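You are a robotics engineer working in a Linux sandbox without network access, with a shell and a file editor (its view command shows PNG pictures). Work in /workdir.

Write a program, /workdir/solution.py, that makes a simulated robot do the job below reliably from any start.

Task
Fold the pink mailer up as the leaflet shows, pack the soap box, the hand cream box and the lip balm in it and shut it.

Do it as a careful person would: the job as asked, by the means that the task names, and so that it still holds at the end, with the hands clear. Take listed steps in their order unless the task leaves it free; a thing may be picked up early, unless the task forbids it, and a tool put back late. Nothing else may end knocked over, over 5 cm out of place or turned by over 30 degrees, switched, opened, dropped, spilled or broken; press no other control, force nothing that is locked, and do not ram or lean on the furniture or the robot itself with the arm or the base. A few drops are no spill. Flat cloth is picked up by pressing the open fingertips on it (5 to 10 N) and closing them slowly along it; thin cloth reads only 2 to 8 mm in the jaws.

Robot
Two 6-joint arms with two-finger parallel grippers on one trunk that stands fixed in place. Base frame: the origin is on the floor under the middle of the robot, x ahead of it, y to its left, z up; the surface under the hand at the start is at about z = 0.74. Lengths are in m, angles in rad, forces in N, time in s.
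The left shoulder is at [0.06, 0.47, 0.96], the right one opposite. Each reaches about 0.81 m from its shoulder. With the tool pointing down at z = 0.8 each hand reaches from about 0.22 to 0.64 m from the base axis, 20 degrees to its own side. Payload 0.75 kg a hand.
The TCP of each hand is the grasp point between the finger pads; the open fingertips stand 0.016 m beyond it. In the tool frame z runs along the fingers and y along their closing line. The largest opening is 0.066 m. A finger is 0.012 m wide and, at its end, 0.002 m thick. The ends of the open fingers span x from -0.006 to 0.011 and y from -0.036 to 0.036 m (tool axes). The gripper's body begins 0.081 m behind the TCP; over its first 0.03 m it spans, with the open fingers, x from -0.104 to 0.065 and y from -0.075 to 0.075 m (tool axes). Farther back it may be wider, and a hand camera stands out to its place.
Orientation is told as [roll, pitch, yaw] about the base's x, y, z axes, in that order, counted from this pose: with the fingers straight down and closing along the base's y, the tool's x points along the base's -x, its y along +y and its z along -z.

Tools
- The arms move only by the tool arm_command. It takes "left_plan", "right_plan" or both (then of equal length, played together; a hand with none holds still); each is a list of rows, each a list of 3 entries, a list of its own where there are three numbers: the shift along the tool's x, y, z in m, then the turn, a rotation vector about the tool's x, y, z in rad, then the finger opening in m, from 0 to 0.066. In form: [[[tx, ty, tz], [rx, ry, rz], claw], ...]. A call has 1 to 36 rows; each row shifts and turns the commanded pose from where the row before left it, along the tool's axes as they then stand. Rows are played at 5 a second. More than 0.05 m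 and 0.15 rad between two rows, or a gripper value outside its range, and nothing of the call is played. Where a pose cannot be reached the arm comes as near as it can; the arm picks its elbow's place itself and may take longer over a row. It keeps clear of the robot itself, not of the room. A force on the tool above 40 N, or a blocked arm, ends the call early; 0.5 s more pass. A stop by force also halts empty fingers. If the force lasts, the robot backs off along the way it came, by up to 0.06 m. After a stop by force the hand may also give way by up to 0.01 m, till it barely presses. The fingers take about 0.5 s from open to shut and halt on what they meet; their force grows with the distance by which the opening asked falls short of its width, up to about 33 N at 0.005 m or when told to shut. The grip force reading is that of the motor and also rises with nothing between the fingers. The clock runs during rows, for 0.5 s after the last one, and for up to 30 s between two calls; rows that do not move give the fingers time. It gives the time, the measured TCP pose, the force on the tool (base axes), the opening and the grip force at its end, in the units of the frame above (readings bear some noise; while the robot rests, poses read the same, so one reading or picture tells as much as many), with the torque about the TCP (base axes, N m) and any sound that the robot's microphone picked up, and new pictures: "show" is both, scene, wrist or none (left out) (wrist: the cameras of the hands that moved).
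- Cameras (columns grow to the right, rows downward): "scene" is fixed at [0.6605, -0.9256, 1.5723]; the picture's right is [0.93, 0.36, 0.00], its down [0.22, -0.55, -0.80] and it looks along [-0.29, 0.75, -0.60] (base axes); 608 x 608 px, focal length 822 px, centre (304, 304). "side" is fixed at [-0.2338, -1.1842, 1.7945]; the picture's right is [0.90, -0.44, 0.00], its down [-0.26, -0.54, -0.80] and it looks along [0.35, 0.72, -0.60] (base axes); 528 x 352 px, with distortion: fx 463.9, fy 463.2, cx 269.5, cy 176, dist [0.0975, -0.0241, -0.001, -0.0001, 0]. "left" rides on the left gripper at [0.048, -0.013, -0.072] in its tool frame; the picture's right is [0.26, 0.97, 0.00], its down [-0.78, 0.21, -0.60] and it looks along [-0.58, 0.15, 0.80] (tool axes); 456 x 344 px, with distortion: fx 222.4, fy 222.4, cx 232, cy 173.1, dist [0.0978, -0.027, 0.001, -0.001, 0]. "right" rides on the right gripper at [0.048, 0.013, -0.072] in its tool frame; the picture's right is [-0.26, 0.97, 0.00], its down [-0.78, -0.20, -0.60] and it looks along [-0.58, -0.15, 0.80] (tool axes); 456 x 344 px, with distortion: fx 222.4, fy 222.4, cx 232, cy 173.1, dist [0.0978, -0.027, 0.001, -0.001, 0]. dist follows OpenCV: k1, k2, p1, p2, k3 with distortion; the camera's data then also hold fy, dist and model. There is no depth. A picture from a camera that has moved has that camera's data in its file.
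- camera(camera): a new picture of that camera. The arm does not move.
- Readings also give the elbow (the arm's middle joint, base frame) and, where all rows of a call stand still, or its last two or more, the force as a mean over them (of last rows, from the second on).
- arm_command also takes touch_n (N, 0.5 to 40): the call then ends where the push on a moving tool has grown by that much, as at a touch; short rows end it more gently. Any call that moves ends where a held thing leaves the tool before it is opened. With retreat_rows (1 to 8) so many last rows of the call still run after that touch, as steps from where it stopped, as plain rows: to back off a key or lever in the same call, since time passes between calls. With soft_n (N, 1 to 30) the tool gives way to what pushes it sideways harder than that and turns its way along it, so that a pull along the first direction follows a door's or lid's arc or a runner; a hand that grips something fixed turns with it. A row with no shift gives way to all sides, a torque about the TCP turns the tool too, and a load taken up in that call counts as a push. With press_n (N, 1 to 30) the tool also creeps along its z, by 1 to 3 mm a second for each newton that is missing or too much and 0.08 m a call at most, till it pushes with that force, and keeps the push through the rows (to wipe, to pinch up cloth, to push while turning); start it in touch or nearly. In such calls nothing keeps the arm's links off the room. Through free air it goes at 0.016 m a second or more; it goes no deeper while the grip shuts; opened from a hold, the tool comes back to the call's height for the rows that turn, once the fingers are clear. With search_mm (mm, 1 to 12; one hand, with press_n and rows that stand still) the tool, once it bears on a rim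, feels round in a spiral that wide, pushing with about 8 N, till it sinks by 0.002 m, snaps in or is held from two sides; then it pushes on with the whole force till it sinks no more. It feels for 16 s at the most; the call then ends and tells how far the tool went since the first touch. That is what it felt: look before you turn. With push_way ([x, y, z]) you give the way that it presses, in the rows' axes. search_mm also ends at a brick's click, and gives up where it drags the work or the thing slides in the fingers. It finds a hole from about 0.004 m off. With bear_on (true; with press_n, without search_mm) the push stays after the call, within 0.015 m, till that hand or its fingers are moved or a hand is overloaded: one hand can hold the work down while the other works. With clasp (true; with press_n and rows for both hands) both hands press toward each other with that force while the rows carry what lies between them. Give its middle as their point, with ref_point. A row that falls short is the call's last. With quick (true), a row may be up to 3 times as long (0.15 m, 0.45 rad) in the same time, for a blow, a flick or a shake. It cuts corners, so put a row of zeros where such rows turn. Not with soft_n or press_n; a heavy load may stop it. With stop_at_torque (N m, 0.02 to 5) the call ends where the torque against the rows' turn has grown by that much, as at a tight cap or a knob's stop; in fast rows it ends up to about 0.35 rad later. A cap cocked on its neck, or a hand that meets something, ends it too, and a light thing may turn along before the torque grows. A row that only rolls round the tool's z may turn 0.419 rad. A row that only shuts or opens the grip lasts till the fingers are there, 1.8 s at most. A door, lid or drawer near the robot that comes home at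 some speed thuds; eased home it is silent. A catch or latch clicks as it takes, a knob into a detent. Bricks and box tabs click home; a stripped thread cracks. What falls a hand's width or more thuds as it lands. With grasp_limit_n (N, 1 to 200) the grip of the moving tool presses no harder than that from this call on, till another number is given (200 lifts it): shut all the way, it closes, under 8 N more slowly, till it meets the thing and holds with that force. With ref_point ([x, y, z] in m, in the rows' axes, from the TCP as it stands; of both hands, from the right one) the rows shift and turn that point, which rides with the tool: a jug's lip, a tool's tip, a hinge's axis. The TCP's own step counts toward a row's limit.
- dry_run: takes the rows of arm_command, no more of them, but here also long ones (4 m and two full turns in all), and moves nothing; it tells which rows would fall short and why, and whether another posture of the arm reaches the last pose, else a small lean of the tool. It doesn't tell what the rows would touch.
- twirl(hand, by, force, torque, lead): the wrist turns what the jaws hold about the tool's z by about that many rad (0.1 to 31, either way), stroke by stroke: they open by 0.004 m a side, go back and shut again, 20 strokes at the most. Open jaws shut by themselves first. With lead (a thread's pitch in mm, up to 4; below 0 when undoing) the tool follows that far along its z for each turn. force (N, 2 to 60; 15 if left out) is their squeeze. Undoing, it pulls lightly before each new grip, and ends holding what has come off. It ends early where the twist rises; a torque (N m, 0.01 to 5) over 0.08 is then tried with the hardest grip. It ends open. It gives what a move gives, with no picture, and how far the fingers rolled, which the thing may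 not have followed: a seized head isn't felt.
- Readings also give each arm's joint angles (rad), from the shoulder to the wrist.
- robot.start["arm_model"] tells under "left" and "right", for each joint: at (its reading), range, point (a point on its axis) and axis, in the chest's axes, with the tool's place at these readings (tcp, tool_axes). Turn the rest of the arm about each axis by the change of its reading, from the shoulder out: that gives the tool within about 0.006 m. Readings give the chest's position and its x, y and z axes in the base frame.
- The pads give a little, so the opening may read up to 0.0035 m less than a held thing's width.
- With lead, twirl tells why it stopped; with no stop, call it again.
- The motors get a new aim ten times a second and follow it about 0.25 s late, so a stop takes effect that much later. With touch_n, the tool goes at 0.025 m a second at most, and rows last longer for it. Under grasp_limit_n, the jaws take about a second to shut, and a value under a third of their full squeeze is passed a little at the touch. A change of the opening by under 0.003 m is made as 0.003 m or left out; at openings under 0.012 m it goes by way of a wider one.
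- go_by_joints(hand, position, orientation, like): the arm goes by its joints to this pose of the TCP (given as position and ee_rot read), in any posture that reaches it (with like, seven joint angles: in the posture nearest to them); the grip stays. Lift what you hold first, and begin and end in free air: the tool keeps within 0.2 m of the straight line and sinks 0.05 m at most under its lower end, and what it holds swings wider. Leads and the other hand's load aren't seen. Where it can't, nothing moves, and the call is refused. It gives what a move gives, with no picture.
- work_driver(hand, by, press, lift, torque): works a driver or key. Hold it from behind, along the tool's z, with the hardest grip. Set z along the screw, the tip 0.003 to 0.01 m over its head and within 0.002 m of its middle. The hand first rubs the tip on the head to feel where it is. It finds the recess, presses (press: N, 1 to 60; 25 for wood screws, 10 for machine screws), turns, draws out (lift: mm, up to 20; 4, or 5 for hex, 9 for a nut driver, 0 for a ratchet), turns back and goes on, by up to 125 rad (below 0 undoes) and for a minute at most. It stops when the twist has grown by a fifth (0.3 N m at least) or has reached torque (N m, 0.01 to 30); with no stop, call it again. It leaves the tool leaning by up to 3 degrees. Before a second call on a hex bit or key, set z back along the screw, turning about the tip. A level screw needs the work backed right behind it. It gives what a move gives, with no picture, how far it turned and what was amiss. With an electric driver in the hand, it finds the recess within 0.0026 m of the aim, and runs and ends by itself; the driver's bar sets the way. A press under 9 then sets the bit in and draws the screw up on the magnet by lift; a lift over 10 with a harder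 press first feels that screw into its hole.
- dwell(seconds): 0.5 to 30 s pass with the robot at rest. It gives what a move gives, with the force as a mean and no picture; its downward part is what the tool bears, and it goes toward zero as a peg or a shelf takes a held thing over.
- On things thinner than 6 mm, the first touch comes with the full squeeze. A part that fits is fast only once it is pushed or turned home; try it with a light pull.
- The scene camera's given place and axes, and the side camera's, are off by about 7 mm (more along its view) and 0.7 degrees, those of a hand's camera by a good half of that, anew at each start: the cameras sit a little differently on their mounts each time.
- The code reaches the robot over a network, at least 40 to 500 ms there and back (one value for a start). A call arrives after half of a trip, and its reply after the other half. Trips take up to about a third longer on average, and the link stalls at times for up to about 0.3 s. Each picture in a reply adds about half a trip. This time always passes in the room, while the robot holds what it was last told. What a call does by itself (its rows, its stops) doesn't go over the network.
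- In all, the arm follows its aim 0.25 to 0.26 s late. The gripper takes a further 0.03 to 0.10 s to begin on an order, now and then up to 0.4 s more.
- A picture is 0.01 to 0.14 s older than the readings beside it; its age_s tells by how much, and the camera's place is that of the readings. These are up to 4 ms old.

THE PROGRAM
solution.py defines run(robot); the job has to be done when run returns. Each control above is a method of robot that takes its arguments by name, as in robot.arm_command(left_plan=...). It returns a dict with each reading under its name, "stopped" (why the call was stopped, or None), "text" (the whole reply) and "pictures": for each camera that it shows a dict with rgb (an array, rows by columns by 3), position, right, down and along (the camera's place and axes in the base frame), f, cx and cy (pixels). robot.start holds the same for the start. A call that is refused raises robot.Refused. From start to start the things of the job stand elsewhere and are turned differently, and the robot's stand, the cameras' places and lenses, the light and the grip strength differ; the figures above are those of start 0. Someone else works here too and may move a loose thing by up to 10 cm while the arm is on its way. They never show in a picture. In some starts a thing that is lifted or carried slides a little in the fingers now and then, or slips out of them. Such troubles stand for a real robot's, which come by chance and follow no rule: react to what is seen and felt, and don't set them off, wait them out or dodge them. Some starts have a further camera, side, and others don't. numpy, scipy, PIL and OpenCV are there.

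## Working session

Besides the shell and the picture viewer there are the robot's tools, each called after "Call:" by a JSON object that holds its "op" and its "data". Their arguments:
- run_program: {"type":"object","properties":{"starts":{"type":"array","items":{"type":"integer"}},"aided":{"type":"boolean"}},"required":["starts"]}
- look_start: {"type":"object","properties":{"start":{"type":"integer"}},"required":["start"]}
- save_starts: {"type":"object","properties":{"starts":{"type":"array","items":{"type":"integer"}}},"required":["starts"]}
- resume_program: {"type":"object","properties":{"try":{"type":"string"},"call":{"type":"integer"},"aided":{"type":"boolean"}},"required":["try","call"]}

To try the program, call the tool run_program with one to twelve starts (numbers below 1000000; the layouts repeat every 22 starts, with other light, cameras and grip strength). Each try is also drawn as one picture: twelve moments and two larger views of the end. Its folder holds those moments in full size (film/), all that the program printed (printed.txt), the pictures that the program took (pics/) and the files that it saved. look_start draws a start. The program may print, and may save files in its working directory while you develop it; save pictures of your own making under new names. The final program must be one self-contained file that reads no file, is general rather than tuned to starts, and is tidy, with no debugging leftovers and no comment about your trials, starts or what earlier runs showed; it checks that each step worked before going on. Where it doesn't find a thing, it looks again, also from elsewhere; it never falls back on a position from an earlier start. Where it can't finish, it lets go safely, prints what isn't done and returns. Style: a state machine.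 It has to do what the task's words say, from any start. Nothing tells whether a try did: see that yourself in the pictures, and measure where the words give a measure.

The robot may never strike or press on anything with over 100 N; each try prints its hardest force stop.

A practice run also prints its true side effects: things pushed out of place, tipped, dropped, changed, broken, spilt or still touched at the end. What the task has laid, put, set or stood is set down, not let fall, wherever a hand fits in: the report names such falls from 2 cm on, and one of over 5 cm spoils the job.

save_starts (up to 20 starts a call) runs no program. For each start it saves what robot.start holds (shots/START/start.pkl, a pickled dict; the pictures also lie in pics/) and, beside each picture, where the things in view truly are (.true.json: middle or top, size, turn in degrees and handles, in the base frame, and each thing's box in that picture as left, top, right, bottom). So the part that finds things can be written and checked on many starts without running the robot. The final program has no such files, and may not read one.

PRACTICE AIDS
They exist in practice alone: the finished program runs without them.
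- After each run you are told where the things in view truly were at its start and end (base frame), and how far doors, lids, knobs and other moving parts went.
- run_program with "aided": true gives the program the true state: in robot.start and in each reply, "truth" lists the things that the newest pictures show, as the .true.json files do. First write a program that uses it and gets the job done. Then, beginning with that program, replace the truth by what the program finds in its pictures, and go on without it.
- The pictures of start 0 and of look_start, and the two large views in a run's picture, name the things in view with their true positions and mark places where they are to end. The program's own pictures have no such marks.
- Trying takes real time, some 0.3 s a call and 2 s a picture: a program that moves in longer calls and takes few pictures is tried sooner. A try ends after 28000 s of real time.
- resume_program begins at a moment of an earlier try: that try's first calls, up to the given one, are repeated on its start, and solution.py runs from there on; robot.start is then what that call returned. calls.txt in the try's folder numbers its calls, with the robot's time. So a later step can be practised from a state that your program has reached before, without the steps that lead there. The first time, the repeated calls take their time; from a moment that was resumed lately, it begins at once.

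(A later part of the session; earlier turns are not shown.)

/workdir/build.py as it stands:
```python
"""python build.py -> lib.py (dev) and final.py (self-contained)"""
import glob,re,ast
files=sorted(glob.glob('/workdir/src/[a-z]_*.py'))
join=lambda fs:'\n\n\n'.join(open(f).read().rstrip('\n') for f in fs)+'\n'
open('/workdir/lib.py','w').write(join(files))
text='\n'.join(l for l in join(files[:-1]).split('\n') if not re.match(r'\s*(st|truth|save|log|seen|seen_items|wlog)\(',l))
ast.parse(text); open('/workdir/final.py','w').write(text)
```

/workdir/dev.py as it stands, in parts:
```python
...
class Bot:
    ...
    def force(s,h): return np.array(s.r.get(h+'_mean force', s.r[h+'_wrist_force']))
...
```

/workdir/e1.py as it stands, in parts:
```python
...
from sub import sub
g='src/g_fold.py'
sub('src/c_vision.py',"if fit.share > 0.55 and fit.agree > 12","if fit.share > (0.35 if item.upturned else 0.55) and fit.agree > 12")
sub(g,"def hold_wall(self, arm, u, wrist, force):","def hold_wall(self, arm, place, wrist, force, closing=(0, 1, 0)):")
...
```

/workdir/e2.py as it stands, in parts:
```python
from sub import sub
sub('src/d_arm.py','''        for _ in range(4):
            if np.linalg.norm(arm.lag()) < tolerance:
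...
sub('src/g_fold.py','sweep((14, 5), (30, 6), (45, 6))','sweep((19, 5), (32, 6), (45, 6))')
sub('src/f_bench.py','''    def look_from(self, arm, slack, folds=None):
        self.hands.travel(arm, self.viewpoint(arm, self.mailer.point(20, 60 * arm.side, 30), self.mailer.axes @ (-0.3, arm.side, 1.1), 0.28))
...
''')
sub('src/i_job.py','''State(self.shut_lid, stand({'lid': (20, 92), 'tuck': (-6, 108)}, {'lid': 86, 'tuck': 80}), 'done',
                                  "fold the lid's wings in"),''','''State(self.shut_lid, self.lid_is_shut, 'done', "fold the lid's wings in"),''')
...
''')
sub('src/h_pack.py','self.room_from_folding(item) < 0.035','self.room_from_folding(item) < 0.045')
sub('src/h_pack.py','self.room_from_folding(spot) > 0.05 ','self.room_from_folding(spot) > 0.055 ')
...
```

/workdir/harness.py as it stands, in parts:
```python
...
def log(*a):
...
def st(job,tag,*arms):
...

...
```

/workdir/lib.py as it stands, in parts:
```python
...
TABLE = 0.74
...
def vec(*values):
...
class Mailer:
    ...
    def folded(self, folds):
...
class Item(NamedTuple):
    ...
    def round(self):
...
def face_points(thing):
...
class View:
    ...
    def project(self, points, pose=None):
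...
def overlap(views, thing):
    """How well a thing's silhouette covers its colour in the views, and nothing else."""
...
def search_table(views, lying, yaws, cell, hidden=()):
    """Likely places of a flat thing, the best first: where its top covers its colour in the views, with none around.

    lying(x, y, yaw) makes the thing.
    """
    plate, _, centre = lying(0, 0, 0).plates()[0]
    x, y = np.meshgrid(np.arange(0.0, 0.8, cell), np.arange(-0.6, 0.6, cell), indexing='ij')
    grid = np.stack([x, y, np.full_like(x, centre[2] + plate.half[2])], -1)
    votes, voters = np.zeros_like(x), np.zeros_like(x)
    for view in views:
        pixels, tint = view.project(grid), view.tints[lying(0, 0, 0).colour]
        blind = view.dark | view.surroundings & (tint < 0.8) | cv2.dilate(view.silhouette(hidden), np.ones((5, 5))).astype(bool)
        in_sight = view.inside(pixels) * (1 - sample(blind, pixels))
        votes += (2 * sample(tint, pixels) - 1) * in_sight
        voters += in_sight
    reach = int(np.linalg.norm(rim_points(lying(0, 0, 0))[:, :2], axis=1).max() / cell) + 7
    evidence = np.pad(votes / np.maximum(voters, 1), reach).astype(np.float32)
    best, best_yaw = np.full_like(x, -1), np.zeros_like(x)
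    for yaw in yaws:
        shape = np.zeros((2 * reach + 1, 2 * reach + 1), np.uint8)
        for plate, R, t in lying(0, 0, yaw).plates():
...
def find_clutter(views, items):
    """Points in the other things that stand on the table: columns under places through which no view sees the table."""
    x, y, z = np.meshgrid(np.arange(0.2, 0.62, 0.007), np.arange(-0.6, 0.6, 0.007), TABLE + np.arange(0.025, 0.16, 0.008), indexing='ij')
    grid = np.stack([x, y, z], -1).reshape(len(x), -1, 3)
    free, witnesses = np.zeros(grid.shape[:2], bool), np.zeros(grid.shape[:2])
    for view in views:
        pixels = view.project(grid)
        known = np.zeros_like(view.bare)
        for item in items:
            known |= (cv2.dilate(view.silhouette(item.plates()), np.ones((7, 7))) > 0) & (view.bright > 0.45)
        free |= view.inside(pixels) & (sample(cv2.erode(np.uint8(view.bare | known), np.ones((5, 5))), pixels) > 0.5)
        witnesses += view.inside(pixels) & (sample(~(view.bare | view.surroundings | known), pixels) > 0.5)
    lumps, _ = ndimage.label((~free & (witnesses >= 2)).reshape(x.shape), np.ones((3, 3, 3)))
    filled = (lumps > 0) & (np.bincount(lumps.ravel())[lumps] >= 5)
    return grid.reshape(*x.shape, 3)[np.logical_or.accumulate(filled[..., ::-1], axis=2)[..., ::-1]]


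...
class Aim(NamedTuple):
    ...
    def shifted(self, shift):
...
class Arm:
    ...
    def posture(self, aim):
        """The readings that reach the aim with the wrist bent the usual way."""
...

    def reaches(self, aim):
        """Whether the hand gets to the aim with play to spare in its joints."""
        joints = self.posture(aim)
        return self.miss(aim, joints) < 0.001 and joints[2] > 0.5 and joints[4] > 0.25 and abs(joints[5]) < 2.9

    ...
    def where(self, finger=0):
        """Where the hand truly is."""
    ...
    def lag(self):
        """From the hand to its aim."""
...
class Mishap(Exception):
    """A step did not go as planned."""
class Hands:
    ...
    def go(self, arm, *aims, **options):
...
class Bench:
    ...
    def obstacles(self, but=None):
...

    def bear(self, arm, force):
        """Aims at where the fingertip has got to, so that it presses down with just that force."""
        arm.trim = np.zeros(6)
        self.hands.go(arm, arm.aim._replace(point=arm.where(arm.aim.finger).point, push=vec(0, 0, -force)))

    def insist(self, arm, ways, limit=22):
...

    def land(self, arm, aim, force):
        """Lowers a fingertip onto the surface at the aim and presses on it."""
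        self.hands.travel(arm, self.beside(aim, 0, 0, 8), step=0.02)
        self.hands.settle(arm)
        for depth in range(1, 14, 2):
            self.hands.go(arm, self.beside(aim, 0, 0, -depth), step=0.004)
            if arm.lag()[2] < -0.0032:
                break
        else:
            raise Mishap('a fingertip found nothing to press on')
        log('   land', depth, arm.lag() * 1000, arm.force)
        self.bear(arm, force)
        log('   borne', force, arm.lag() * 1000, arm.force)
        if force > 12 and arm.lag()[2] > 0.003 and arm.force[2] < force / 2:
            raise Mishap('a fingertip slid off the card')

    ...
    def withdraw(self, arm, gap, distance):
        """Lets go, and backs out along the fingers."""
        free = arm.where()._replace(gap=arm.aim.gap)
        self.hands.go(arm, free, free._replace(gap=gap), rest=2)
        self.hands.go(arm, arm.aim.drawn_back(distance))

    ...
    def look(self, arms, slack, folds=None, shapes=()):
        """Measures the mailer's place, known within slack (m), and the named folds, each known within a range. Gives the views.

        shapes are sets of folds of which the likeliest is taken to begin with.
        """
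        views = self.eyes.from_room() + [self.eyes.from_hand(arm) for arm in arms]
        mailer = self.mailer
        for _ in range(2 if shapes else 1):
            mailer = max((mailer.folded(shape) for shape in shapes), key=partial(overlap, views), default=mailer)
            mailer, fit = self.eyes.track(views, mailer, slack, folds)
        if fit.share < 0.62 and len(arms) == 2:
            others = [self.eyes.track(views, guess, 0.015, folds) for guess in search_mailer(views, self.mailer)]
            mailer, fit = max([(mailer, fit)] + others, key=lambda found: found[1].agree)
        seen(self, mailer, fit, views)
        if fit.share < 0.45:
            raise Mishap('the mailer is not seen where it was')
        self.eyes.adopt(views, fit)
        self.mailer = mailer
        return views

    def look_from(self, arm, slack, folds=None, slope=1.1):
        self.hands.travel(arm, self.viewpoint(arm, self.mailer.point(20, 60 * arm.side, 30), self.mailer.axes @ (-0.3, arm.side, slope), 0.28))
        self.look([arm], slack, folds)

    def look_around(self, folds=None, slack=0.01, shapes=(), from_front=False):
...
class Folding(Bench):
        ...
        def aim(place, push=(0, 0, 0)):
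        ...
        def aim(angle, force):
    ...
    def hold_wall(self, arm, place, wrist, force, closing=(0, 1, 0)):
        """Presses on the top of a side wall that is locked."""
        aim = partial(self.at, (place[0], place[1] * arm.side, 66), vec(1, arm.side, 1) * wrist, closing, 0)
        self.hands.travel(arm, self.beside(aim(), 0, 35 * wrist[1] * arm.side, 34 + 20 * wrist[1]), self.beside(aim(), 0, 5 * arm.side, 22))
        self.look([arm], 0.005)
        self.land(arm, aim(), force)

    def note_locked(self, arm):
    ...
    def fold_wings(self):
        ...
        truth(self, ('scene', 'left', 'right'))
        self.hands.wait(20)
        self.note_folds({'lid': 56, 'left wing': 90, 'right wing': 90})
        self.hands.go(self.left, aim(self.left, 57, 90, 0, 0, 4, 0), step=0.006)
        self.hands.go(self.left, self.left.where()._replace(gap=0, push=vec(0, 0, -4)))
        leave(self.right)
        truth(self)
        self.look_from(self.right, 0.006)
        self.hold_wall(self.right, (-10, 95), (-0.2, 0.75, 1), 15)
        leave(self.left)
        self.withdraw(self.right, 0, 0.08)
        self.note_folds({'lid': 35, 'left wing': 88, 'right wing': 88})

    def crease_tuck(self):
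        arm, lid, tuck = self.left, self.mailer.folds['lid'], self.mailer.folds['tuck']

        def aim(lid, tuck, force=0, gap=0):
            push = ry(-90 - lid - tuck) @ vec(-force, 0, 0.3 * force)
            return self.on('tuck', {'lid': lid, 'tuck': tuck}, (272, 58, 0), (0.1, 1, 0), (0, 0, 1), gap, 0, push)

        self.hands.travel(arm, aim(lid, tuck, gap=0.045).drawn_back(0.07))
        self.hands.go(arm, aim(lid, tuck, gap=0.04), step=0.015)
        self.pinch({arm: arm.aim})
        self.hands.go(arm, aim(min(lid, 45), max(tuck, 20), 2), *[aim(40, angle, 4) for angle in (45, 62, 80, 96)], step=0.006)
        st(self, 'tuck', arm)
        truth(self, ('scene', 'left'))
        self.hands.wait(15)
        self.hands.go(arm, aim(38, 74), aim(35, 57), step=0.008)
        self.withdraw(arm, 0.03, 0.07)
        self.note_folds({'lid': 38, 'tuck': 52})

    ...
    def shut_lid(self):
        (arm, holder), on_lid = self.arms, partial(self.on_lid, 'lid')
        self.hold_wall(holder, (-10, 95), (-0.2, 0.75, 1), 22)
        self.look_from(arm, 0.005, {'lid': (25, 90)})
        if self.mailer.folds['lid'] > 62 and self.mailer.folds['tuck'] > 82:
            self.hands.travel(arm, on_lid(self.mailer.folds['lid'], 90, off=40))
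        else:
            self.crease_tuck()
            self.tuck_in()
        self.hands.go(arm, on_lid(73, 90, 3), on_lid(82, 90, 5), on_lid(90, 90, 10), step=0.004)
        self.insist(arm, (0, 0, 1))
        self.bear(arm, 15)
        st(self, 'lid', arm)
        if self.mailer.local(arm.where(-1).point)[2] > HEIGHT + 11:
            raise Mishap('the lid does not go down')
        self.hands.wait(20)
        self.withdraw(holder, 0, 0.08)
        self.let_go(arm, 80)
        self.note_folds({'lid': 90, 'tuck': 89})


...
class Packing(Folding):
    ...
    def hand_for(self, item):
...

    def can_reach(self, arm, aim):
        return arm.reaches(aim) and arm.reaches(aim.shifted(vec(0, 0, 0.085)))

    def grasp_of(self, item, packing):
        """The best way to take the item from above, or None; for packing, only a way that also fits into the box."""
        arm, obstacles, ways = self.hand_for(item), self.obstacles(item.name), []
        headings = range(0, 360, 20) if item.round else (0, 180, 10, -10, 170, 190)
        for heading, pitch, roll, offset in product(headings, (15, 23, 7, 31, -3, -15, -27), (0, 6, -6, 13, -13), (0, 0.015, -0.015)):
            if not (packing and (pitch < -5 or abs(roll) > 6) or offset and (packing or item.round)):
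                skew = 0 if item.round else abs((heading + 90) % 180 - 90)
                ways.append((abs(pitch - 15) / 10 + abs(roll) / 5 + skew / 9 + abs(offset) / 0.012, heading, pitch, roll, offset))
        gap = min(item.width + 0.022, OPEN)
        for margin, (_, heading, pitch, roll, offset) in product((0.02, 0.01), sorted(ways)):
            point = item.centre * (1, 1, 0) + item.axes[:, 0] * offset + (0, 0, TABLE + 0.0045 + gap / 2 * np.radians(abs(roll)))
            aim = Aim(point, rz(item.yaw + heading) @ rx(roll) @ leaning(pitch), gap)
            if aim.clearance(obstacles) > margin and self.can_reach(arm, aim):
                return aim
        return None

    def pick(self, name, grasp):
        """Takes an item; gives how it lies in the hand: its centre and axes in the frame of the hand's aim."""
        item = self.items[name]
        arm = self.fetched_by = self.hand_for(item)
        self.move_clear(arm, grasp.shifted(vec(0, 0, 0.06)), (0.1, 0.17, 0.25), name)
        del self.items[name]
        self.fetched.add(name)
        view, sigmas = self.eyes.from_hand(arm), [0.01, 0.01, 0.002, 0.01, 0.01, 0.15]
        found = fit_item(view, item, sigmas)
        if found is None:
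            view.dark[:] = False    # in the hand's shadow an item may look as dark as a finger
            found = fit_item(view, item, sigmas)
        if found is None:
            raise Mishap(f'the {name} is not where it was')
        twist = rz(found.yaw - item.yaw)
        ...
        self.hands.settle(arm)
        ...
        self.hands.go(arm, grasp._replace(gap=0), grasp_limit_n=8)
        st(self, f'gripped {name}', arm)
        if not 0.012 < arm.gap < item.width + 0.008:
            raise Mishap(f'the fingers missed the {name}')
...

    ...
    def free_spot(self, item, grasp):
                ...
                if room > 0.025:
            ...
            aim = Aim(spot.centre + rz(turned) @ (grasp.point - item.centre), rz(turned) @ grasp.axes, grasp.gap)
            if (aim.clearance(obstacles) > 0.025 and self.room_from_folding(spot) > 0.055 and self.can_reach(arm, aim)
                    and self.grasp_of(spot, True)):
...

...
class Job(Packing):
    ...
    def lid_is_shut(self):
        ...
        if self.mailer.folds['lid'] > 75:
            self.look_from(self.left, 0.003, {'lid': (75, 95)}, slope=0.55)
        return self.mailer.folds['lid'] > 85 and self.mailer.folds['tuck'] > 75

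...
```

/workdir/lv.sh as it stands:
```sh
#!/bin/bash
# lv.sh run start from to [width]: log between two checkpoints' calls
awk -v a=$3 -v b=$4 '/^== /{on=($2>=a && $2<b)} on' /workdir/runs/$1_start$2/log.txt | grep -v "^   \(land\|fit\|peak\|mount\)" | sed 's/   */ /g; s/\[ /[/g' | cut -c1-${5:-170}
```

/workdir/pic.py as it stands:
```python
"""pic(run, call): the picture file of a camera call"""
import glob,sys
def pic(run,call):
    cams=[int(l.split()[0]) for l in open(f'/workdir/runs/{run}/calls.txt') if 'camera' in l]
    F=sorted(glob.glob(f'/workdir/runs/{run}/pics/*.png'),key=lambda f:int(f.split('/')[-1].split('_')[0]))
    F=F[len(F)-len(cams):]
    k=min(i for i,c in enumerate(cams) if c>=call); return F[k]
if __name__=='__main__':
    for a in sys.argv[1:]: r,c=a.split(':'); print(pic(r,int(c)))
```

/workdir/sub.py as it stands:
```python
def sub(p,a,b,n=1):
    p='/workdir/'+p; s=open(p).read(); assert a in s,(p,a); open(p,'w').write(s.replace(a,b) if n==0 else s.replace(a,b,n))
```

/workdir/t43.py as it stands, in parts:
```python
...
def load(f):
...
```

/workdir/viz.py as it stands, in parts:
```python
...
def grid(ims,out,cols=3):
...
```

View /workdir/v/a.png

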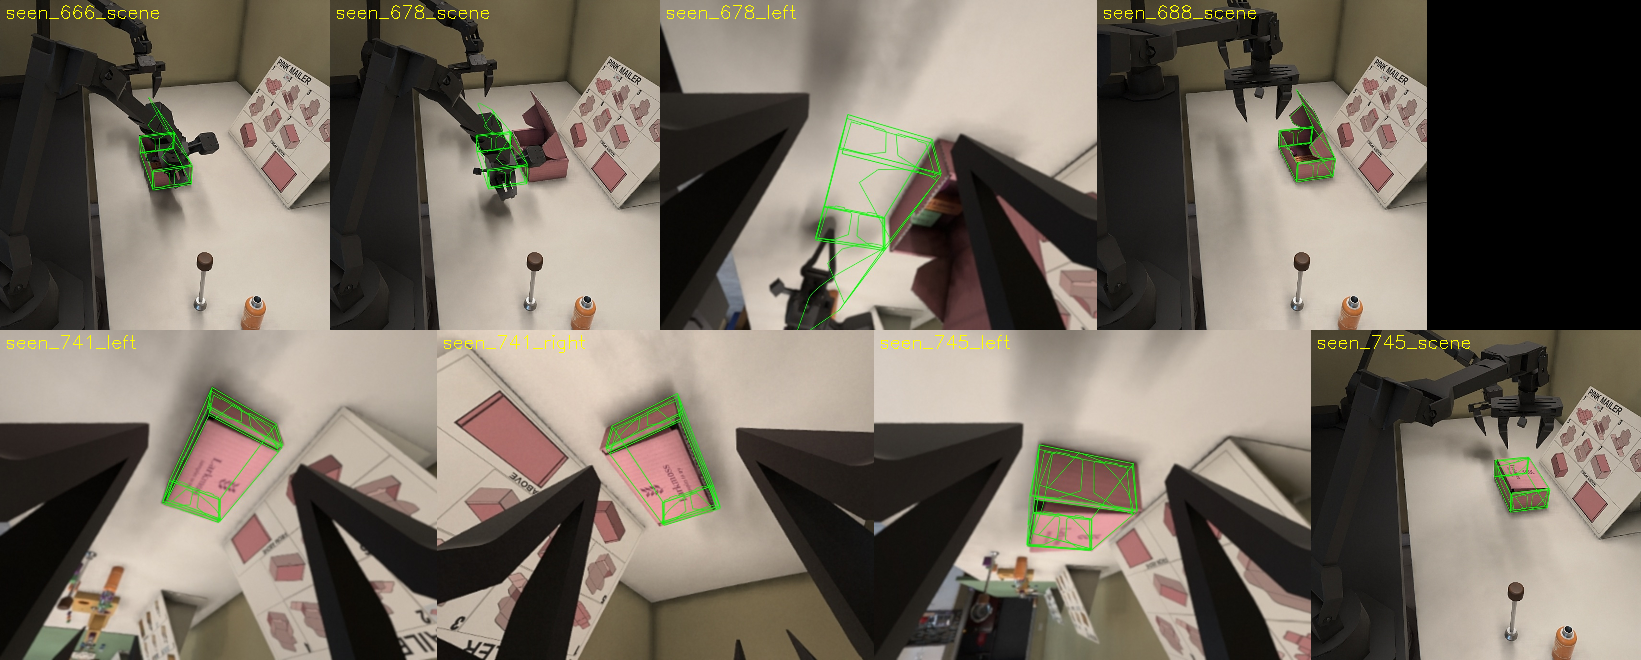

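```bash
cd /workdir && for d in runs/09[25]_*; do echo -n "${d:5:3}:${d:14} "; awk '/^== .* shut the lid \(0/{on=1} /^== .* shut the lid \(1/{on=0} on' $d/log.txt | grep -m1 "borne 22" | tr -d '\n'; awk '/^== .* shut the lid \(0/{on=1} on' $d/log.txt | grep -m1 " tuck l" | sed 's/.*lag/ lag/; s/gap.*//' | tr -d '\n'; grep " lid l tip" $d/log.txt | sed 's/.*tip/ tip/; s/lag.*//' | tail -1 | tr -d '\n'; echo; done | sed 's/   */ /g; s/\[ /[/g'; python - <<'E'
import cv2,numpy as np
from pic import pic
ims=[cv2.imread(f) for f in ('runs/095_start177/seen_666_left.jpg','runs/095_start177/seen_705_left.jpg')]
cv2.imwrite('v/a.png',np.hstack([i[330:688,220:620] for i in ims]))
E
```

```text
092:130 borne 22 [0.5 1. 0.5] [-0.5 -0.2 30.1] lag [-1.4 1.6 -1.7] F [-4.2 1.7 0.3] tip [-8.8 32.8 61.7] 
092:131 
092:132 borne 22 [-0.2 0.9 -0.2] [0.2 1.1 24.5] lag [-4. -2.6 -5.1] F [-3. 2.4 3.3] tip [-1.7 29. 64.3] 
092:134 borne 22 [0.3 0. 1.7] [1.3 -1.6 22. ] lag [-1.2 0.6 -3.3] F [-3.7 0.9 2.2] tip [0.5 27.9 70.4] 
092:137 borne 22 [-0.4 0.9 0.8] [0.8 0.9 23.5] lag [-5.4 -0.3 -1.7] F [-5.5 0.6 0.4] tip [-3.6 34.3 62.5] 
092:138 borne 22 [-0.9 1.4 0.3] [-0.6 -0.4 25.6] lag [-3.4 -0.4 -6.3] F [-4.3 1.2 3.2] tip [-6.1 32.5 61.7] 
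092:139 borne 22 [-0.1 1.8 0.8] [2.9 2.6 26.1] lag [-2.4 -1.1 -4.6] F [-4.1 3.7 1.6] tip [-3.4 29. 64.2] 
092:141 borne 22 [-0.3 1.1 0.6] [2.6 1.4 23.1] lag [-1.3 0.8 -4.2] F [-5.4 4. 1.4] tip [-2. 28.1 65. ] 
092:143 borne 22 [-0. 1.7 0.8] [2.5 3.5 25.1] lag [-1.9 0.6 -1.2] F [-5.3 2.8 2.1] tip [-1.2 28.4 64.6] 
092:145 borne 22 [0.1 2.1 1.2] [0.2 1. 24.4] lag [-4.3 1.2 -3.3] F [-4.6 1.9 0.4] tip [-3. 29.4 64.4] 
092:146 borne 22 [-0.8 1.9 0.3] [2.1 2.4 22.9] lag [-6.1 -1. -1.8] F [-5.7 4.5 1.8] tip [-0.6 30.1 66.7] 
092:148 borne 22 [0.4 0.1 0.7] [2.1 1.7 22.8] lag [-1.5 0.7 -3.6] F [-4.1 2.2 1.9] tip [-1.8 26.7 68.9] 
095:131 
095:177 borne 22 [-0.9 4.1 2. ] [-0.6 -1.8 29.3] lag [-13.2 -2. -5.1] F [-1. 0.1 0. ] tip [1.3 29.3 72.2] 
095:179 borne 22 [-0.4 1.1 -0.1] [1.5 1.3 23.2] lag [-1.2 0.2 -4.2] F [-4.4 1.7 1.3] tip [-3.6 27.8 64.5] 
095:180 borne 22 [0.5 0.4 0.9] [0.8 1.2 25.8] lag [-7. -0.1 -11.1] F [-4.5 3.7 5.2] tip [-1.1 29.3 64.7] 
095:184 borne 22 [-0.3 0. 1.3] [1.7 2.1 26.7] lag [0.4 3. -3.7] F [-3.3 1.5 0.2] tip [-1.5 27.4 65.7] 
095:186 borne 22 [-0.9 1.7 0.1] [2.2 2.7 22.7] lag [-11.7 -0.4 -14.4] F [-4.8 2. 10.2] tip [0.5 29.7 64.1] 
095:188 borne 22 [-0.8 0.8 0. ] [1.8 1.7 22.7] lag [-4.4 -1.6 -3.6] F [-2.7 1.9 0.4] tip [-7. 33.2 62.7] 
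095:191 borne 22 [-0.6 0.5 0.4] [0.4 2. 21.8] lag [-7.3 -1.9 -6.3] F [-3.9 1.9 4.6] tip [-1.4 28.6 64.4] 
095:193 borne 22 [0.2 2.7 1.2] [0.9 1. 27. ] lag [-4.6 0.7 -6.3] F [-4.6 5.3 3.6] tip [0.8 28.2 65.2] 
095:194 borne 22 [-0.3 0.5 0.3] [1.4 1.1 22.3] lag [-6.9 -0.6 -11.1] F [-5.3 0.7 9.5] tip [-6. 33.7 61.9] 
095:195 borne 22 [-0.3 0.7 0.9] [3. 1.5 21.5] lag [-7. 1.3 -10.7] F [-5.3 -0.3 6.1] tip [-2.5 30.1 63.6] 
095:197 borne 22 [-1.1 1.2 0.6] [1.2 0.9 21.8] lag [-4.3 2.2 -4.9] F [-3.7 0.4 1.3] tip [-2. 28. 64.4] 
```

View /workdir/v/a.png

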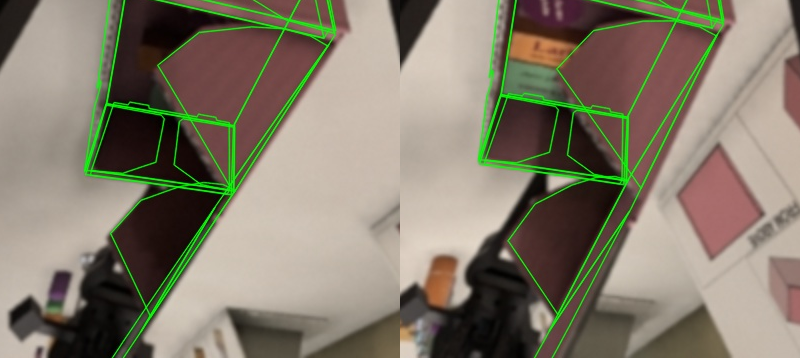

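```bash
cd /workdir && cat > t45.py <<'E'
import pickle,harness,lib,glob
from lib import *
lib.log=lambda *a:None
j=pickle.load(open('runs/095_start191/ck_572.pkl','rb'))
np.set_printoptions(precision=3,suppress=True)
g=j.grasp_of(j.items['lip balm'],True); print(j.items['lip balm'].centre,g.point,g.axes,np.degrees(j.left.posture(g)),np.degrees(j.left.posture(g.shifted(vec(0,0,.06)))),np.degrees(j.left.limits),np.degrees(j.left.offsets),np.degrees(j.left.calibrated),sep='\n')
for d in sorted(glob.glob('runs/095_*')):
    f=max(glob.glob(d+'/views_*.pkl')); views,m,T=pickle.load(open(f,'rb'))
    o=np.array([overlap(views,m.folded({'lid':a,'tuck':90})) for a in (78,81,84,87,91)]); print(d[-3:],T.get('pink mailer lid',{}).get('now'),(o-o[-1]).round())
E
python t45.py; grep -h -A2 "gripped" runs/09[25]*/log.txt | grep SEEN | sed 's/.*share //; s/ n.*//' | sort -n | head -14 | tr '\n' ' '; ./lv.sh 095 191 591 640 130 | head -4
```

```text
[0.345 0.352 0.748]
[0.345 0.352 0.744]
[[ 0.908  0.342  0.243]
 [ 0.33  -0.94   0.089]
 [ 0.259  0.    -0.966]]
[ 31.604  17.799 139.24  -43.275  17.94  -86.942]
[  31.617    5.556  138.229  -26.741   29.226 -104.861]
[[-175. -104.    2. -175. -105. -175.]
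 [ 175.   70.  178.  175.  126.  175.]]
[-0.551  0.028 -0.361  2.292 -0.03  -3.448]
[-0.595  0.249 -0.298  2.073 -0.393 -2.842]
131 -8.0 [-610. -313. -164.  -64.    0.]
177 83.9 [-427. -164.   34.   62.    0.]
179 91.3 [-709. -430. -220.  -69.    0.]
180 91.5 [-603. -361. -211.  -70.    0.]
184 91.5 [-676. -415. -188.  -53.    0.]
186 91.3 [-657. -456. -251.  -90.    0.]
188 91.3 [-762. -509. -264.  -69.    0.]
191 91.5 [-836. -445. -216.  -90.    0.]
193 91.2 [-786. -468. -208.  -64.    0.]
194 91.5 [-708. -467. -230.  -64.    0.]
195 91.4 [-671. -415. -217.  -68.    0.]
197 91.4 [-556. -326. -174.  -78.    0.]
0.43 0.57 0.59 0.60 0.60 0.63 0.64 0.65 0.68 0.69 0.69 0.69 0.71 0.71 == 591 pack the lip balm (1) t=1259
 items {'lip ': [348.0, 340.0, [3.0, -8.0]]} 3295
#613 gripped lip balm l tip [-48.8 337.1 3. ] lag [2.2 -2.4 1.5] F [0.7 -0.7 0.9] gap 41.0
 #619 SEEN 0.410 0.010 2 share 0.82 n 671 err 2 -3 -1|
```

```bash
cd /workdir && python - <<'E'
import glob,re,numpy as np
n=0
for f in sorted(glob.glob('runs/0[789]*/log.txt')):
    for l in open(f):
        if 'gripped' in l:
            a=[np.array(x.split(),float) for x in re.findall(r'\[([^\]]*)\]',l)]; n+=1
            if np.linalg.norm(a[1])>5.5 or np.linalg.norm(a[2])>14: print(f[5:17],re.sub(' +',' ',l.strip()))
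print(n)
E
ls runs/095_start191/film | head -20; python mont.py v/a.png 3 344 $(python pic.py 095_start191:588 095_start191:589 095_start191:609)
```

```text
079_start16/ #651 gripped lip balm l tip [189.3 264.5 5.9] lag [-3.1 -6.3 -1.3] F [-2.2 2.8 7.7] gap 41.3
079_start2/l #617 gripped lip balm l tip [ -6.5 395.1 3.2] lag [ 1. -5.7 1.2] F [-3.4 4.8 11.1] gap 41.5
081_start3/l #552 gripped soap box r tip [ -99.3 -357.4 4. ] lag [-4.2 4.1 0.4] F [ 2.7 -1.8 7.1] gap 43.7
083_start34/ #47 gripped soap box r tip [ 123.3 -235.1 0.6] lag [0.6 5.7 4. ] F [-0.7 -0.8 0.5] gap 0.0
084_start43/ #690 gripped lip balm l tip [190.7 274.8 10.1] lag [-2.3 -9.3 -5.6] F [-10.1 7.2 13.8] gap 45.6
084_start44/ #705 gripped lip balm l tip [ 15.1 344.9 4.5] lag [ 1.3 -9.3 -0.1] F [-2.8 7.4 16.6] gap 41.1
084_start46/ #727 gripped lip balm l tip [-37.9 394.6 4.8] lag [ 0.7 -4.5 -0.3] F [-6.5 4.7 15.1] gap 48.5
084_start47/ #47 gripped hand cream box r tip [ 228.2 -214. 8.2] lag [-5. -0.5 -3.6] F [-4.7 -1.7 -0.2] gap 27.0
084_start47/ #608 gripped hand cream box r tip [ 174. -249. 7.7] lag [-3.2 4.6 -3.1] F [-0.8 -0.9 5. ] gap 27.0
084_start50/ #660 gripped soap box r tip [ -77.4 -255.5 5.1] lag [ 0.5 5.8 -0.5] F [-0.9 -5.6 10. ] gap 43.6
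084_start57/ #527 gripped soap box r tip [ 169.6 -239.2 6.8] lag [-2.3 4.7 -2.3] F [ 0.5 -1.7 8.1] gap 43.6
084_start57/ #584 gripped hand cream box r tip [ 75.2 -379.6 5.9] lag [-3.3 5.6 -1.5] F [ 2.6 -2.4 7. ] gap 27.4
084_start58/ #811 gripped lip balm l tip [-33.5 319.8 4.4] lag [-0.9 5.6 0.1] F [-0.7 0.6 2.5] gap 41.2
086_start106 #47 gripped lip balm l tip [142. 294. 5.6] lag [-1.7 5.2 -1. ] F [1. 0.4 0.6] gap 41.0
092_start132 #60 gripped lip balm l tip [ 9.3 328.9 3.6] lag [ 1.8 -4.4 0.8] F [-4.3 4.1 13.9] gap 51.6
092_start132 #710 gripped lip balm l tip [ 16.1 339.4 4.6] lag [ 0.6 -7.9 -0.2] F [-6.2 5.8 16.9] gap 47.0
092_start138 #685 gripped hand cream box r tip [ 45.3 -376.5 8.2] lag [-5.3 -0.2 -3.7] F [-2.7 -2.2 9.2] gap 27.3
092_start145 #530 gripped soap box r tip [ 164.5 -231.4 8. ] lag [-2.4 -4.1 -3.4] F [-0.8 -0.2 2.1] gap 43.6
092_start145 #562 gripped hand cream box r tip [ 65. -368.4 7.7] lag [-1.9 -5. -3.3] F [-4. 0.5 8.6] gap 27.7
092_start146 #637 gripped soap box r tip [ -66.8 -295.9 6.6] lag [-5.6 0.1 -2. ] F [-2. 0.3 2.7] gap 43.5
095_start177 #509 gripped soap box r tip [ -70.6 -326.1 6.4] lag [-2.1 5.2 -1.8] F [-3.7 -4.4 13. ] gap 43.8
095_start179 #49 gripped hand cream box r tip [ 227.8 -217.3 10.6] lag [-5.1 1. -5.9] F [-0.4 0.6 0.2] gap 27.2
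095_start186 #540 gripped soap box r tip [ 10.5 -388.9 7. ] lag [-2.7 5.6 -2.5] F [-1.3 -4.5 7.3] gap 46.4
095_start191 #581 gripped lip balm l tip [-31.5 338.9 4.3] lag [-16.3 5.3 0.8] F [-12.8 6.6 23.8] gap 57.4
095_start197 #638 gripped lip balm l tip [153.9 264.4 7.8] lag [-2.2 -7.3 -3.3] F [-4.6 3.6 11.2] gap 41.0
298
00_0s.png
01_92s.png
02_282s.png
03_495s.png
04_702s.png
05_877s.png
06_1047s.png
07_1162s.png
08_1293s.png
09_1413s.png
10_1572s.png
11_1591s.png
```

View /workdir/v/a.png

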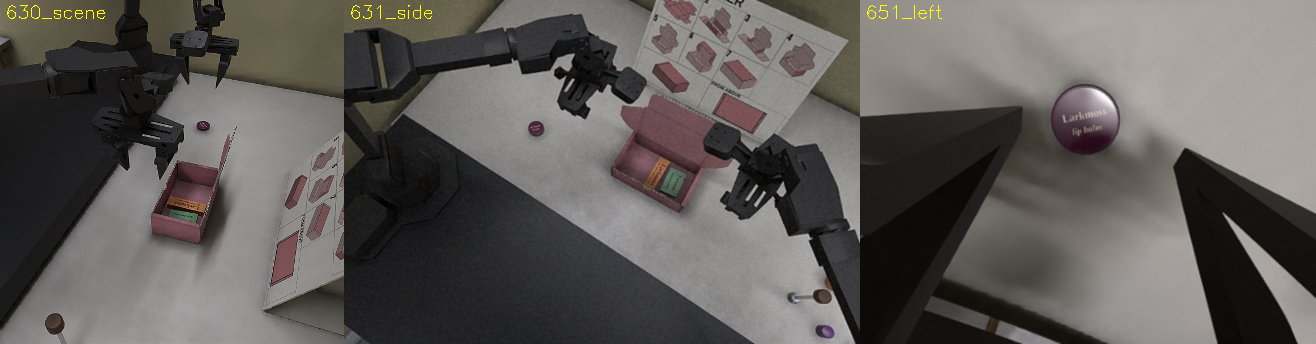

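```bash
cd /workdir && python - <<'E'
from sub import sub
sub('src/d_arm.py','''    def reaches(self, aim):
        """Whether the hand gets to the aim with play to spare in its joints."""''','''    def reaches(self, aim, bend):
        """Whether the hand gets to the aim with play to spare in its joints, and its wrist bent by at least that much."""''')
sub('src/d_arm.py',"joints[4] > 0.25 and","joints[4] > bend and")
sub('src/h_pack.py','''    def can_reach(self, arm, aim):
        return arm.reaches(aim) and arm.reaches(aim.shifted(vec(0, 0, 0.085)))
''','''    def can_reach(self, item, aim):
        """A wrist that is nearly straight moves badly; a round item can always be taken from a side that avoids it."""
        return all(self.hand_for(item).reaches(aim.shifted(vec(0, 0, rise)), 0.5 if item.round else 0.25) for rise in (0, 0.085))
''')
sub('src/h_pack.py',"margin and self.can_reach(arm, aim)","margin and self.can_reach(item, aim)")
sub('src/h_pack.py',"0.055 and self.can_reach(arm, aim)","0.055 and self.can_reach(item, aim)")
sub('src/h_pack.py',"arm, obstacles, ways = self.hand_for(item), self.obstacles(item.name), []","obstacles, ways = self.obstacles(item.name), []")
sub('src/h_pack.py','''        st(self, f'gripped {name}', arm)
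''','''        if arm.gap > item.width + 0.002:    # a fingertip drags on the table
            self.hands.go(arm, arm.aim.shifted(vec(0, 0, 0.003)), rest=3)
        st(self, f'gripped {name}', arm)
''')
sub('src/f_bench.py',"        if fit.share < 0.45:\n","        if fit.share < (0.33 if self.hands.loaded else 0.45):\n")
sub('src/f_bench.py','''        free = arm.where()._replace(gap=arm.aim.gap)
        self.hands.go(arm, free, free''','''        free, arm.trim = arm.where()._replace(gap=arm.aim.gap), np.zeros(6)
        self.hands.go(arm, free, free''')
sub('src/f_bench.py','''    def bear(self, arm, force):
        """Aims at where the fingertip has got to, so that it presses down with just that force."""
        arm.trim = np.zeros(6)
        self.hands.go(arm, arm.aim._replace(point=arm.where(arm.aim.finger).point, push=vec(0, 0, -force)))
''','''    def bear(self, arm, force, inward=0):
        """Aims at where the fingertip has got to, so that it presses down, and toward the other arm, with just those forces."""
        arm.trim = np.zeros(6)
        self.hands.go(arm, arm.aim._replace(point=arm.where(arm.aim.finger).point, push=vec(0, -inward * arm.side, -force)))
''')
sub('src/f_bench.py',"def land(self, arm, aim, force):","def land(self, arm, aim, force, inward=0):")
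sub('src/f_bench.py',"        self.bear(arm, force)\n        log(","        self.bear(arm, force, inward)\n        log(")
sub('src/g_fold.py','''        """Presses on the top of a side wall that is locked."""''','''        """Presses on the top of a side wall that is locked; a hand that leans outward would creep off unless it pushed inward."""''')
sub('src/g_fold.py',"        self.land(arm, aim(), force)\n","        self.land(arm, aim(), force, 0.1 * force * wrist[1])\n")
sub('src/g_fold.py',"self.hold_wall(self.right, (-10, 95),","self.hold_wall(self.right, (-10, 93.5),")
sub('src/g_fold.py',"self.hold_wall(holder, (-10, 95),","self.hold_wall(holder, (-10, 93.5),")
sub('src/g_fold.py','''        self.hands.go(arm, aim(min(lid, 45), max(tuck, 20), 2), *[aim(40, angle, 4) for angle in (45, 62, 80, 96)], step=0.006)
        st(self, 'tuck', arm)
''','''        for step in [(min(lid, 45), max(tuck, 20), 2)] + [(40, angle, 4) for angle in (45, 70, 96)]:
            self.hands.go(arm, aim(*step), step=0.006)
            log('   holder', self.right.lag() * 1000, self.right.force)
            if self.right.lag()[2] > 0.007:
                self.hands.go(arm, aim(lid, tuck), step=0.008)
                raise Mishap('the fingertip that holds the box slid off')
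        st(self, 'tuck', arm)
''')
sub('src/f_bench.py','''0.28))
        self.look([arm], slack, folds)''','''0.28))
        return self.look([arm], slack, folds)''')
sub('src/i_job.py','''            self.look_from(self.left, 0.003, {'lid': (75, 95)}, slope=0.55)
        return self.mailer.folds['lid'] > 85 and''','''            views = self.look_from(self.left, 0.003, {'lid': (75, 95)}, slope=0.55)
            self.mailer = max((self.mailer.folded({'lid': angle}) for angle in range(71, 92, 4)), key=partial(overlap, views))
        return self.mailer.folds['lid'] > 88 and''')
E
python build.py; python lint.py; cat > t45.py <<'E'
import pickle,harness,lib,glob
from lib import *
lib.log=lambda *a:None
np.set_printoptions(precision=2,suppress=True)
for d in sorted(glob.glob('runs/095_*')):
    f=max(glob.glob(d+'/views_*.pkl')); views,m,T=pickle.load(open(f,'rb'))
    b=max((m.folded({'lid': angle}) for angle in range(71, 92, 4)), key=partial(overlap, views))
    c=[l.split()[1] for l in open(d+'/log.txt') if 'pack the lip balm (0' in l][0]
    j=pickle.load(open(d+f'/ck_{c}.pkl','rb')); it=j.items['lip balm']; g=j.grasp_of(it,True)
    print(d[-3:],T.get('pink mailer lid',{}).get('now'),b.folds['lid'],round(m.folds['tuck']),it.centre[:2],g.axes[:,2],np.degrees(j.left.posture(g)).round())
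E
python t45.py
```

```text
undefined {'trouble'}
1966 lines; >130: 44 max 161
131 -8.0 91 0 [0.55 0.28] [ 0.26  0.   -0.97] [  22.   42.   89.   -9.   40. -148.]
177 83.9 87 90 [0.58 0.28] [ 0.26  0.   -0.97] [  23.   45.   82.  -10.   38. -153.]
179 91.3 91 90 [0.49 0.37] [ 0.2   0.17 -0.97] [  19.   33.  106.  -22.   35. -103.]
180 91.5 91 90 [0.57 0.28] [ 0.26  0.   -0.97] [  22.   44.   85.   -8.   37. -151.]
184 91.5 91 90 [0.35 0.38] [-0.45  0.26 -0.85] [ 20.  37. 105.  -4.  71. -21.]
186 91.3 91 90 [0.57 0.32] [ 0.26  0.   -0.97] [  19.   43.   87.  -10.   36. -154.]
188 91.3 91 90 [0.56 0.32] [ 0.26  0.   -0.97] [  18.   39.   93.   -6.   34. -158.]
191 91.5 91 90 [0.35 0.35] [ 0.13  0.22 -0.97] [ 34.  22. 131. -31.  32. -58.]
193 91.2 91 90 [0.53 0.34] [ 0.26  0.1  -0.96] [  20.   36.   99.  -20.   34. -145.]
194 91.5 91 90 [0.43 0.34] [ 0.2   0.17 -0.97] [ 27.  28. 116. -26.  34. -89.]
195 91.4 91 90 [0.45 0.35] [ 0.2   0.17 -0.97] [ 24.  29. 115. -23.  32. -91.]
197 91.4 91 90 [0.55 0.28] [ 0.26  0.   -0.97] [  22.   42.   89.   -9.   40. -148.]
```

```bash
cd /workdir && cat > t46.py <<'E'
import pickle,harness,lib,glob
from lib import *
lib.log=lambda *a:None
np.set_printoptions(precision=2,suppress=True,linewidth=200)
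d='runs/095_start184'
c=[l.split()[1] for l in open(d+'/log.txt') if 'pack the lip balm (0' in l][0]
j=pickle.load(open(d+f'/ck_{c}.pkl','rb')); it=j.items['lip balm']; ob=j.obstacles('lip balm')
near=j.clutter[np.linalg.norm(j.clutter[:,:2]-it.centre[:2],axis=1)<.2]; print(len(near),near.min(0),near.max(0)); print(np.unique(near[near[:,2]>.8][:,:2].round(2),axis=0).tolist())
views=pickle.load(open(sorted(glob.glob(d+'/scan_*.pkl'))[0],'rb'))
ims=[]
for v in views:
    if v.name=='left':
        im=v.rgb[...,::-1].copy()
        for p in v.project(near).astype(int)[::3]: cv2.circle(im,tuple(p),0,(0,255,0),-1)
        ims.append(cv2.resize(im,None,fx=.8,fy=.8))
cv2.imwrite('v/a.png',np.hstack(ims))
E
python t46.py
```

```text
26 [0.33 0.37 0.77] [0.36 0.4  0.78]
[]
```

View /workdir/v/a.png

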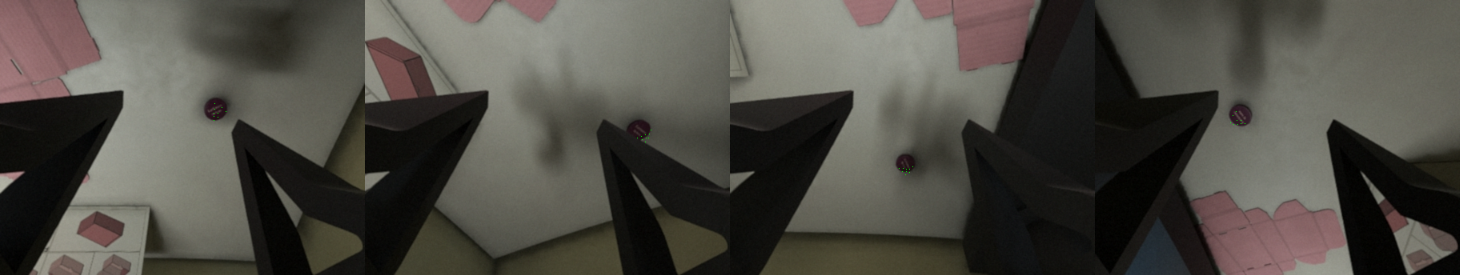

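```bash
cd /workdir && python - <<'E'
from sub import sub
sub('src/c_vision.py','''    for view in views:
        pixels = view.project(grid)
        known = np.zeros_like(view.bare)
''','''    for item in items:
        free |= (KDTree(face_points(item)[:, :2]).query(grid[..., :2])[0] < 0.014) & (grid[..., 2] < TABLE + 0.06)
    for view in views:
        pixels = view.project(grid)
        known = np.zeros_like(view.bare)
''')
E
python build.py; python lint.py; cat > t46.py <<'E'
import pickle,harness,lib,glob
from lib import *
lib.log=lambda *a:None
np.set_printoptions(precision=2,suppress=True,linewidth=200)
for d in sorted(glob.glob('runs/095_*')):
    c=[l.split()[1] for l in open(d+'/log.txt') if 'make room (0' in l][0]
    j=pickle.load(open(d+f'/ck_{c}.pkl','rb')); n=len(j.clutter)
    views=pickle.load(open(sorted(glob.glob(d+'/scan_*.pkl'))[0],'rb'))
    j.clutter=find_clutter(views,j.items.values()); out=[]
    for it in j.items.values():
        g=j.grasp_of(it,True); out.append('%d'%(np.linalg.norm(j.clutter[:,:2]-it.centre[:2],axis=1).min()*1e3)+(' none' if g is None else ' p%d q%d'%(np.degrees(np.arccos(-g.axes[2,2]))+.5,np.degrees(j.hand_for(it).posture(g)[4]))))
    print(d[-3:],n,len(j.clutter),out)
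E
python t46.py; cp stub.py solution.py
```

```text
undefined {'trouble'}
1968 lines; >130: 44 max 161
131 451 451 ['111 p15 q64', '223 p15 q59', '660 p15 q48']
177 432 432 ['175 p15 q52', '102 p15 q56', '738 p15 q37']
179 595 587 ['83 p23 q57', '336 p23 q51', '773 p15 q35']
180 510 510 ['200 p15 q59', '129 p15 q51', '662 p15 q41']
184 584 558 ['59 p9 q23', '141 p15 q37', '487 p15 q31']
186 459 441 ['71 p31 q84', '248 p15 q41', '660 p15 q45']
188 433 433 ['215 p15 q86', '101 p7 q25', '739 p15 q34']
191 386 381 ['222 p15 q59', '60 p16 q26', '742 p15 q32']
193 445 431 ['133 p15 q56', '158 p15 q47', '807 p15 q29']
194 311 311 ['170 p15 q53', '129 p15 q48', '653 p15 q31']
195 262 262 ['159 p15 q49', '235 p15 q60', '798 p15 q32']
197 494 494 ['113 p15 q64', '216 p15 q58', '658 p15 q46']
```

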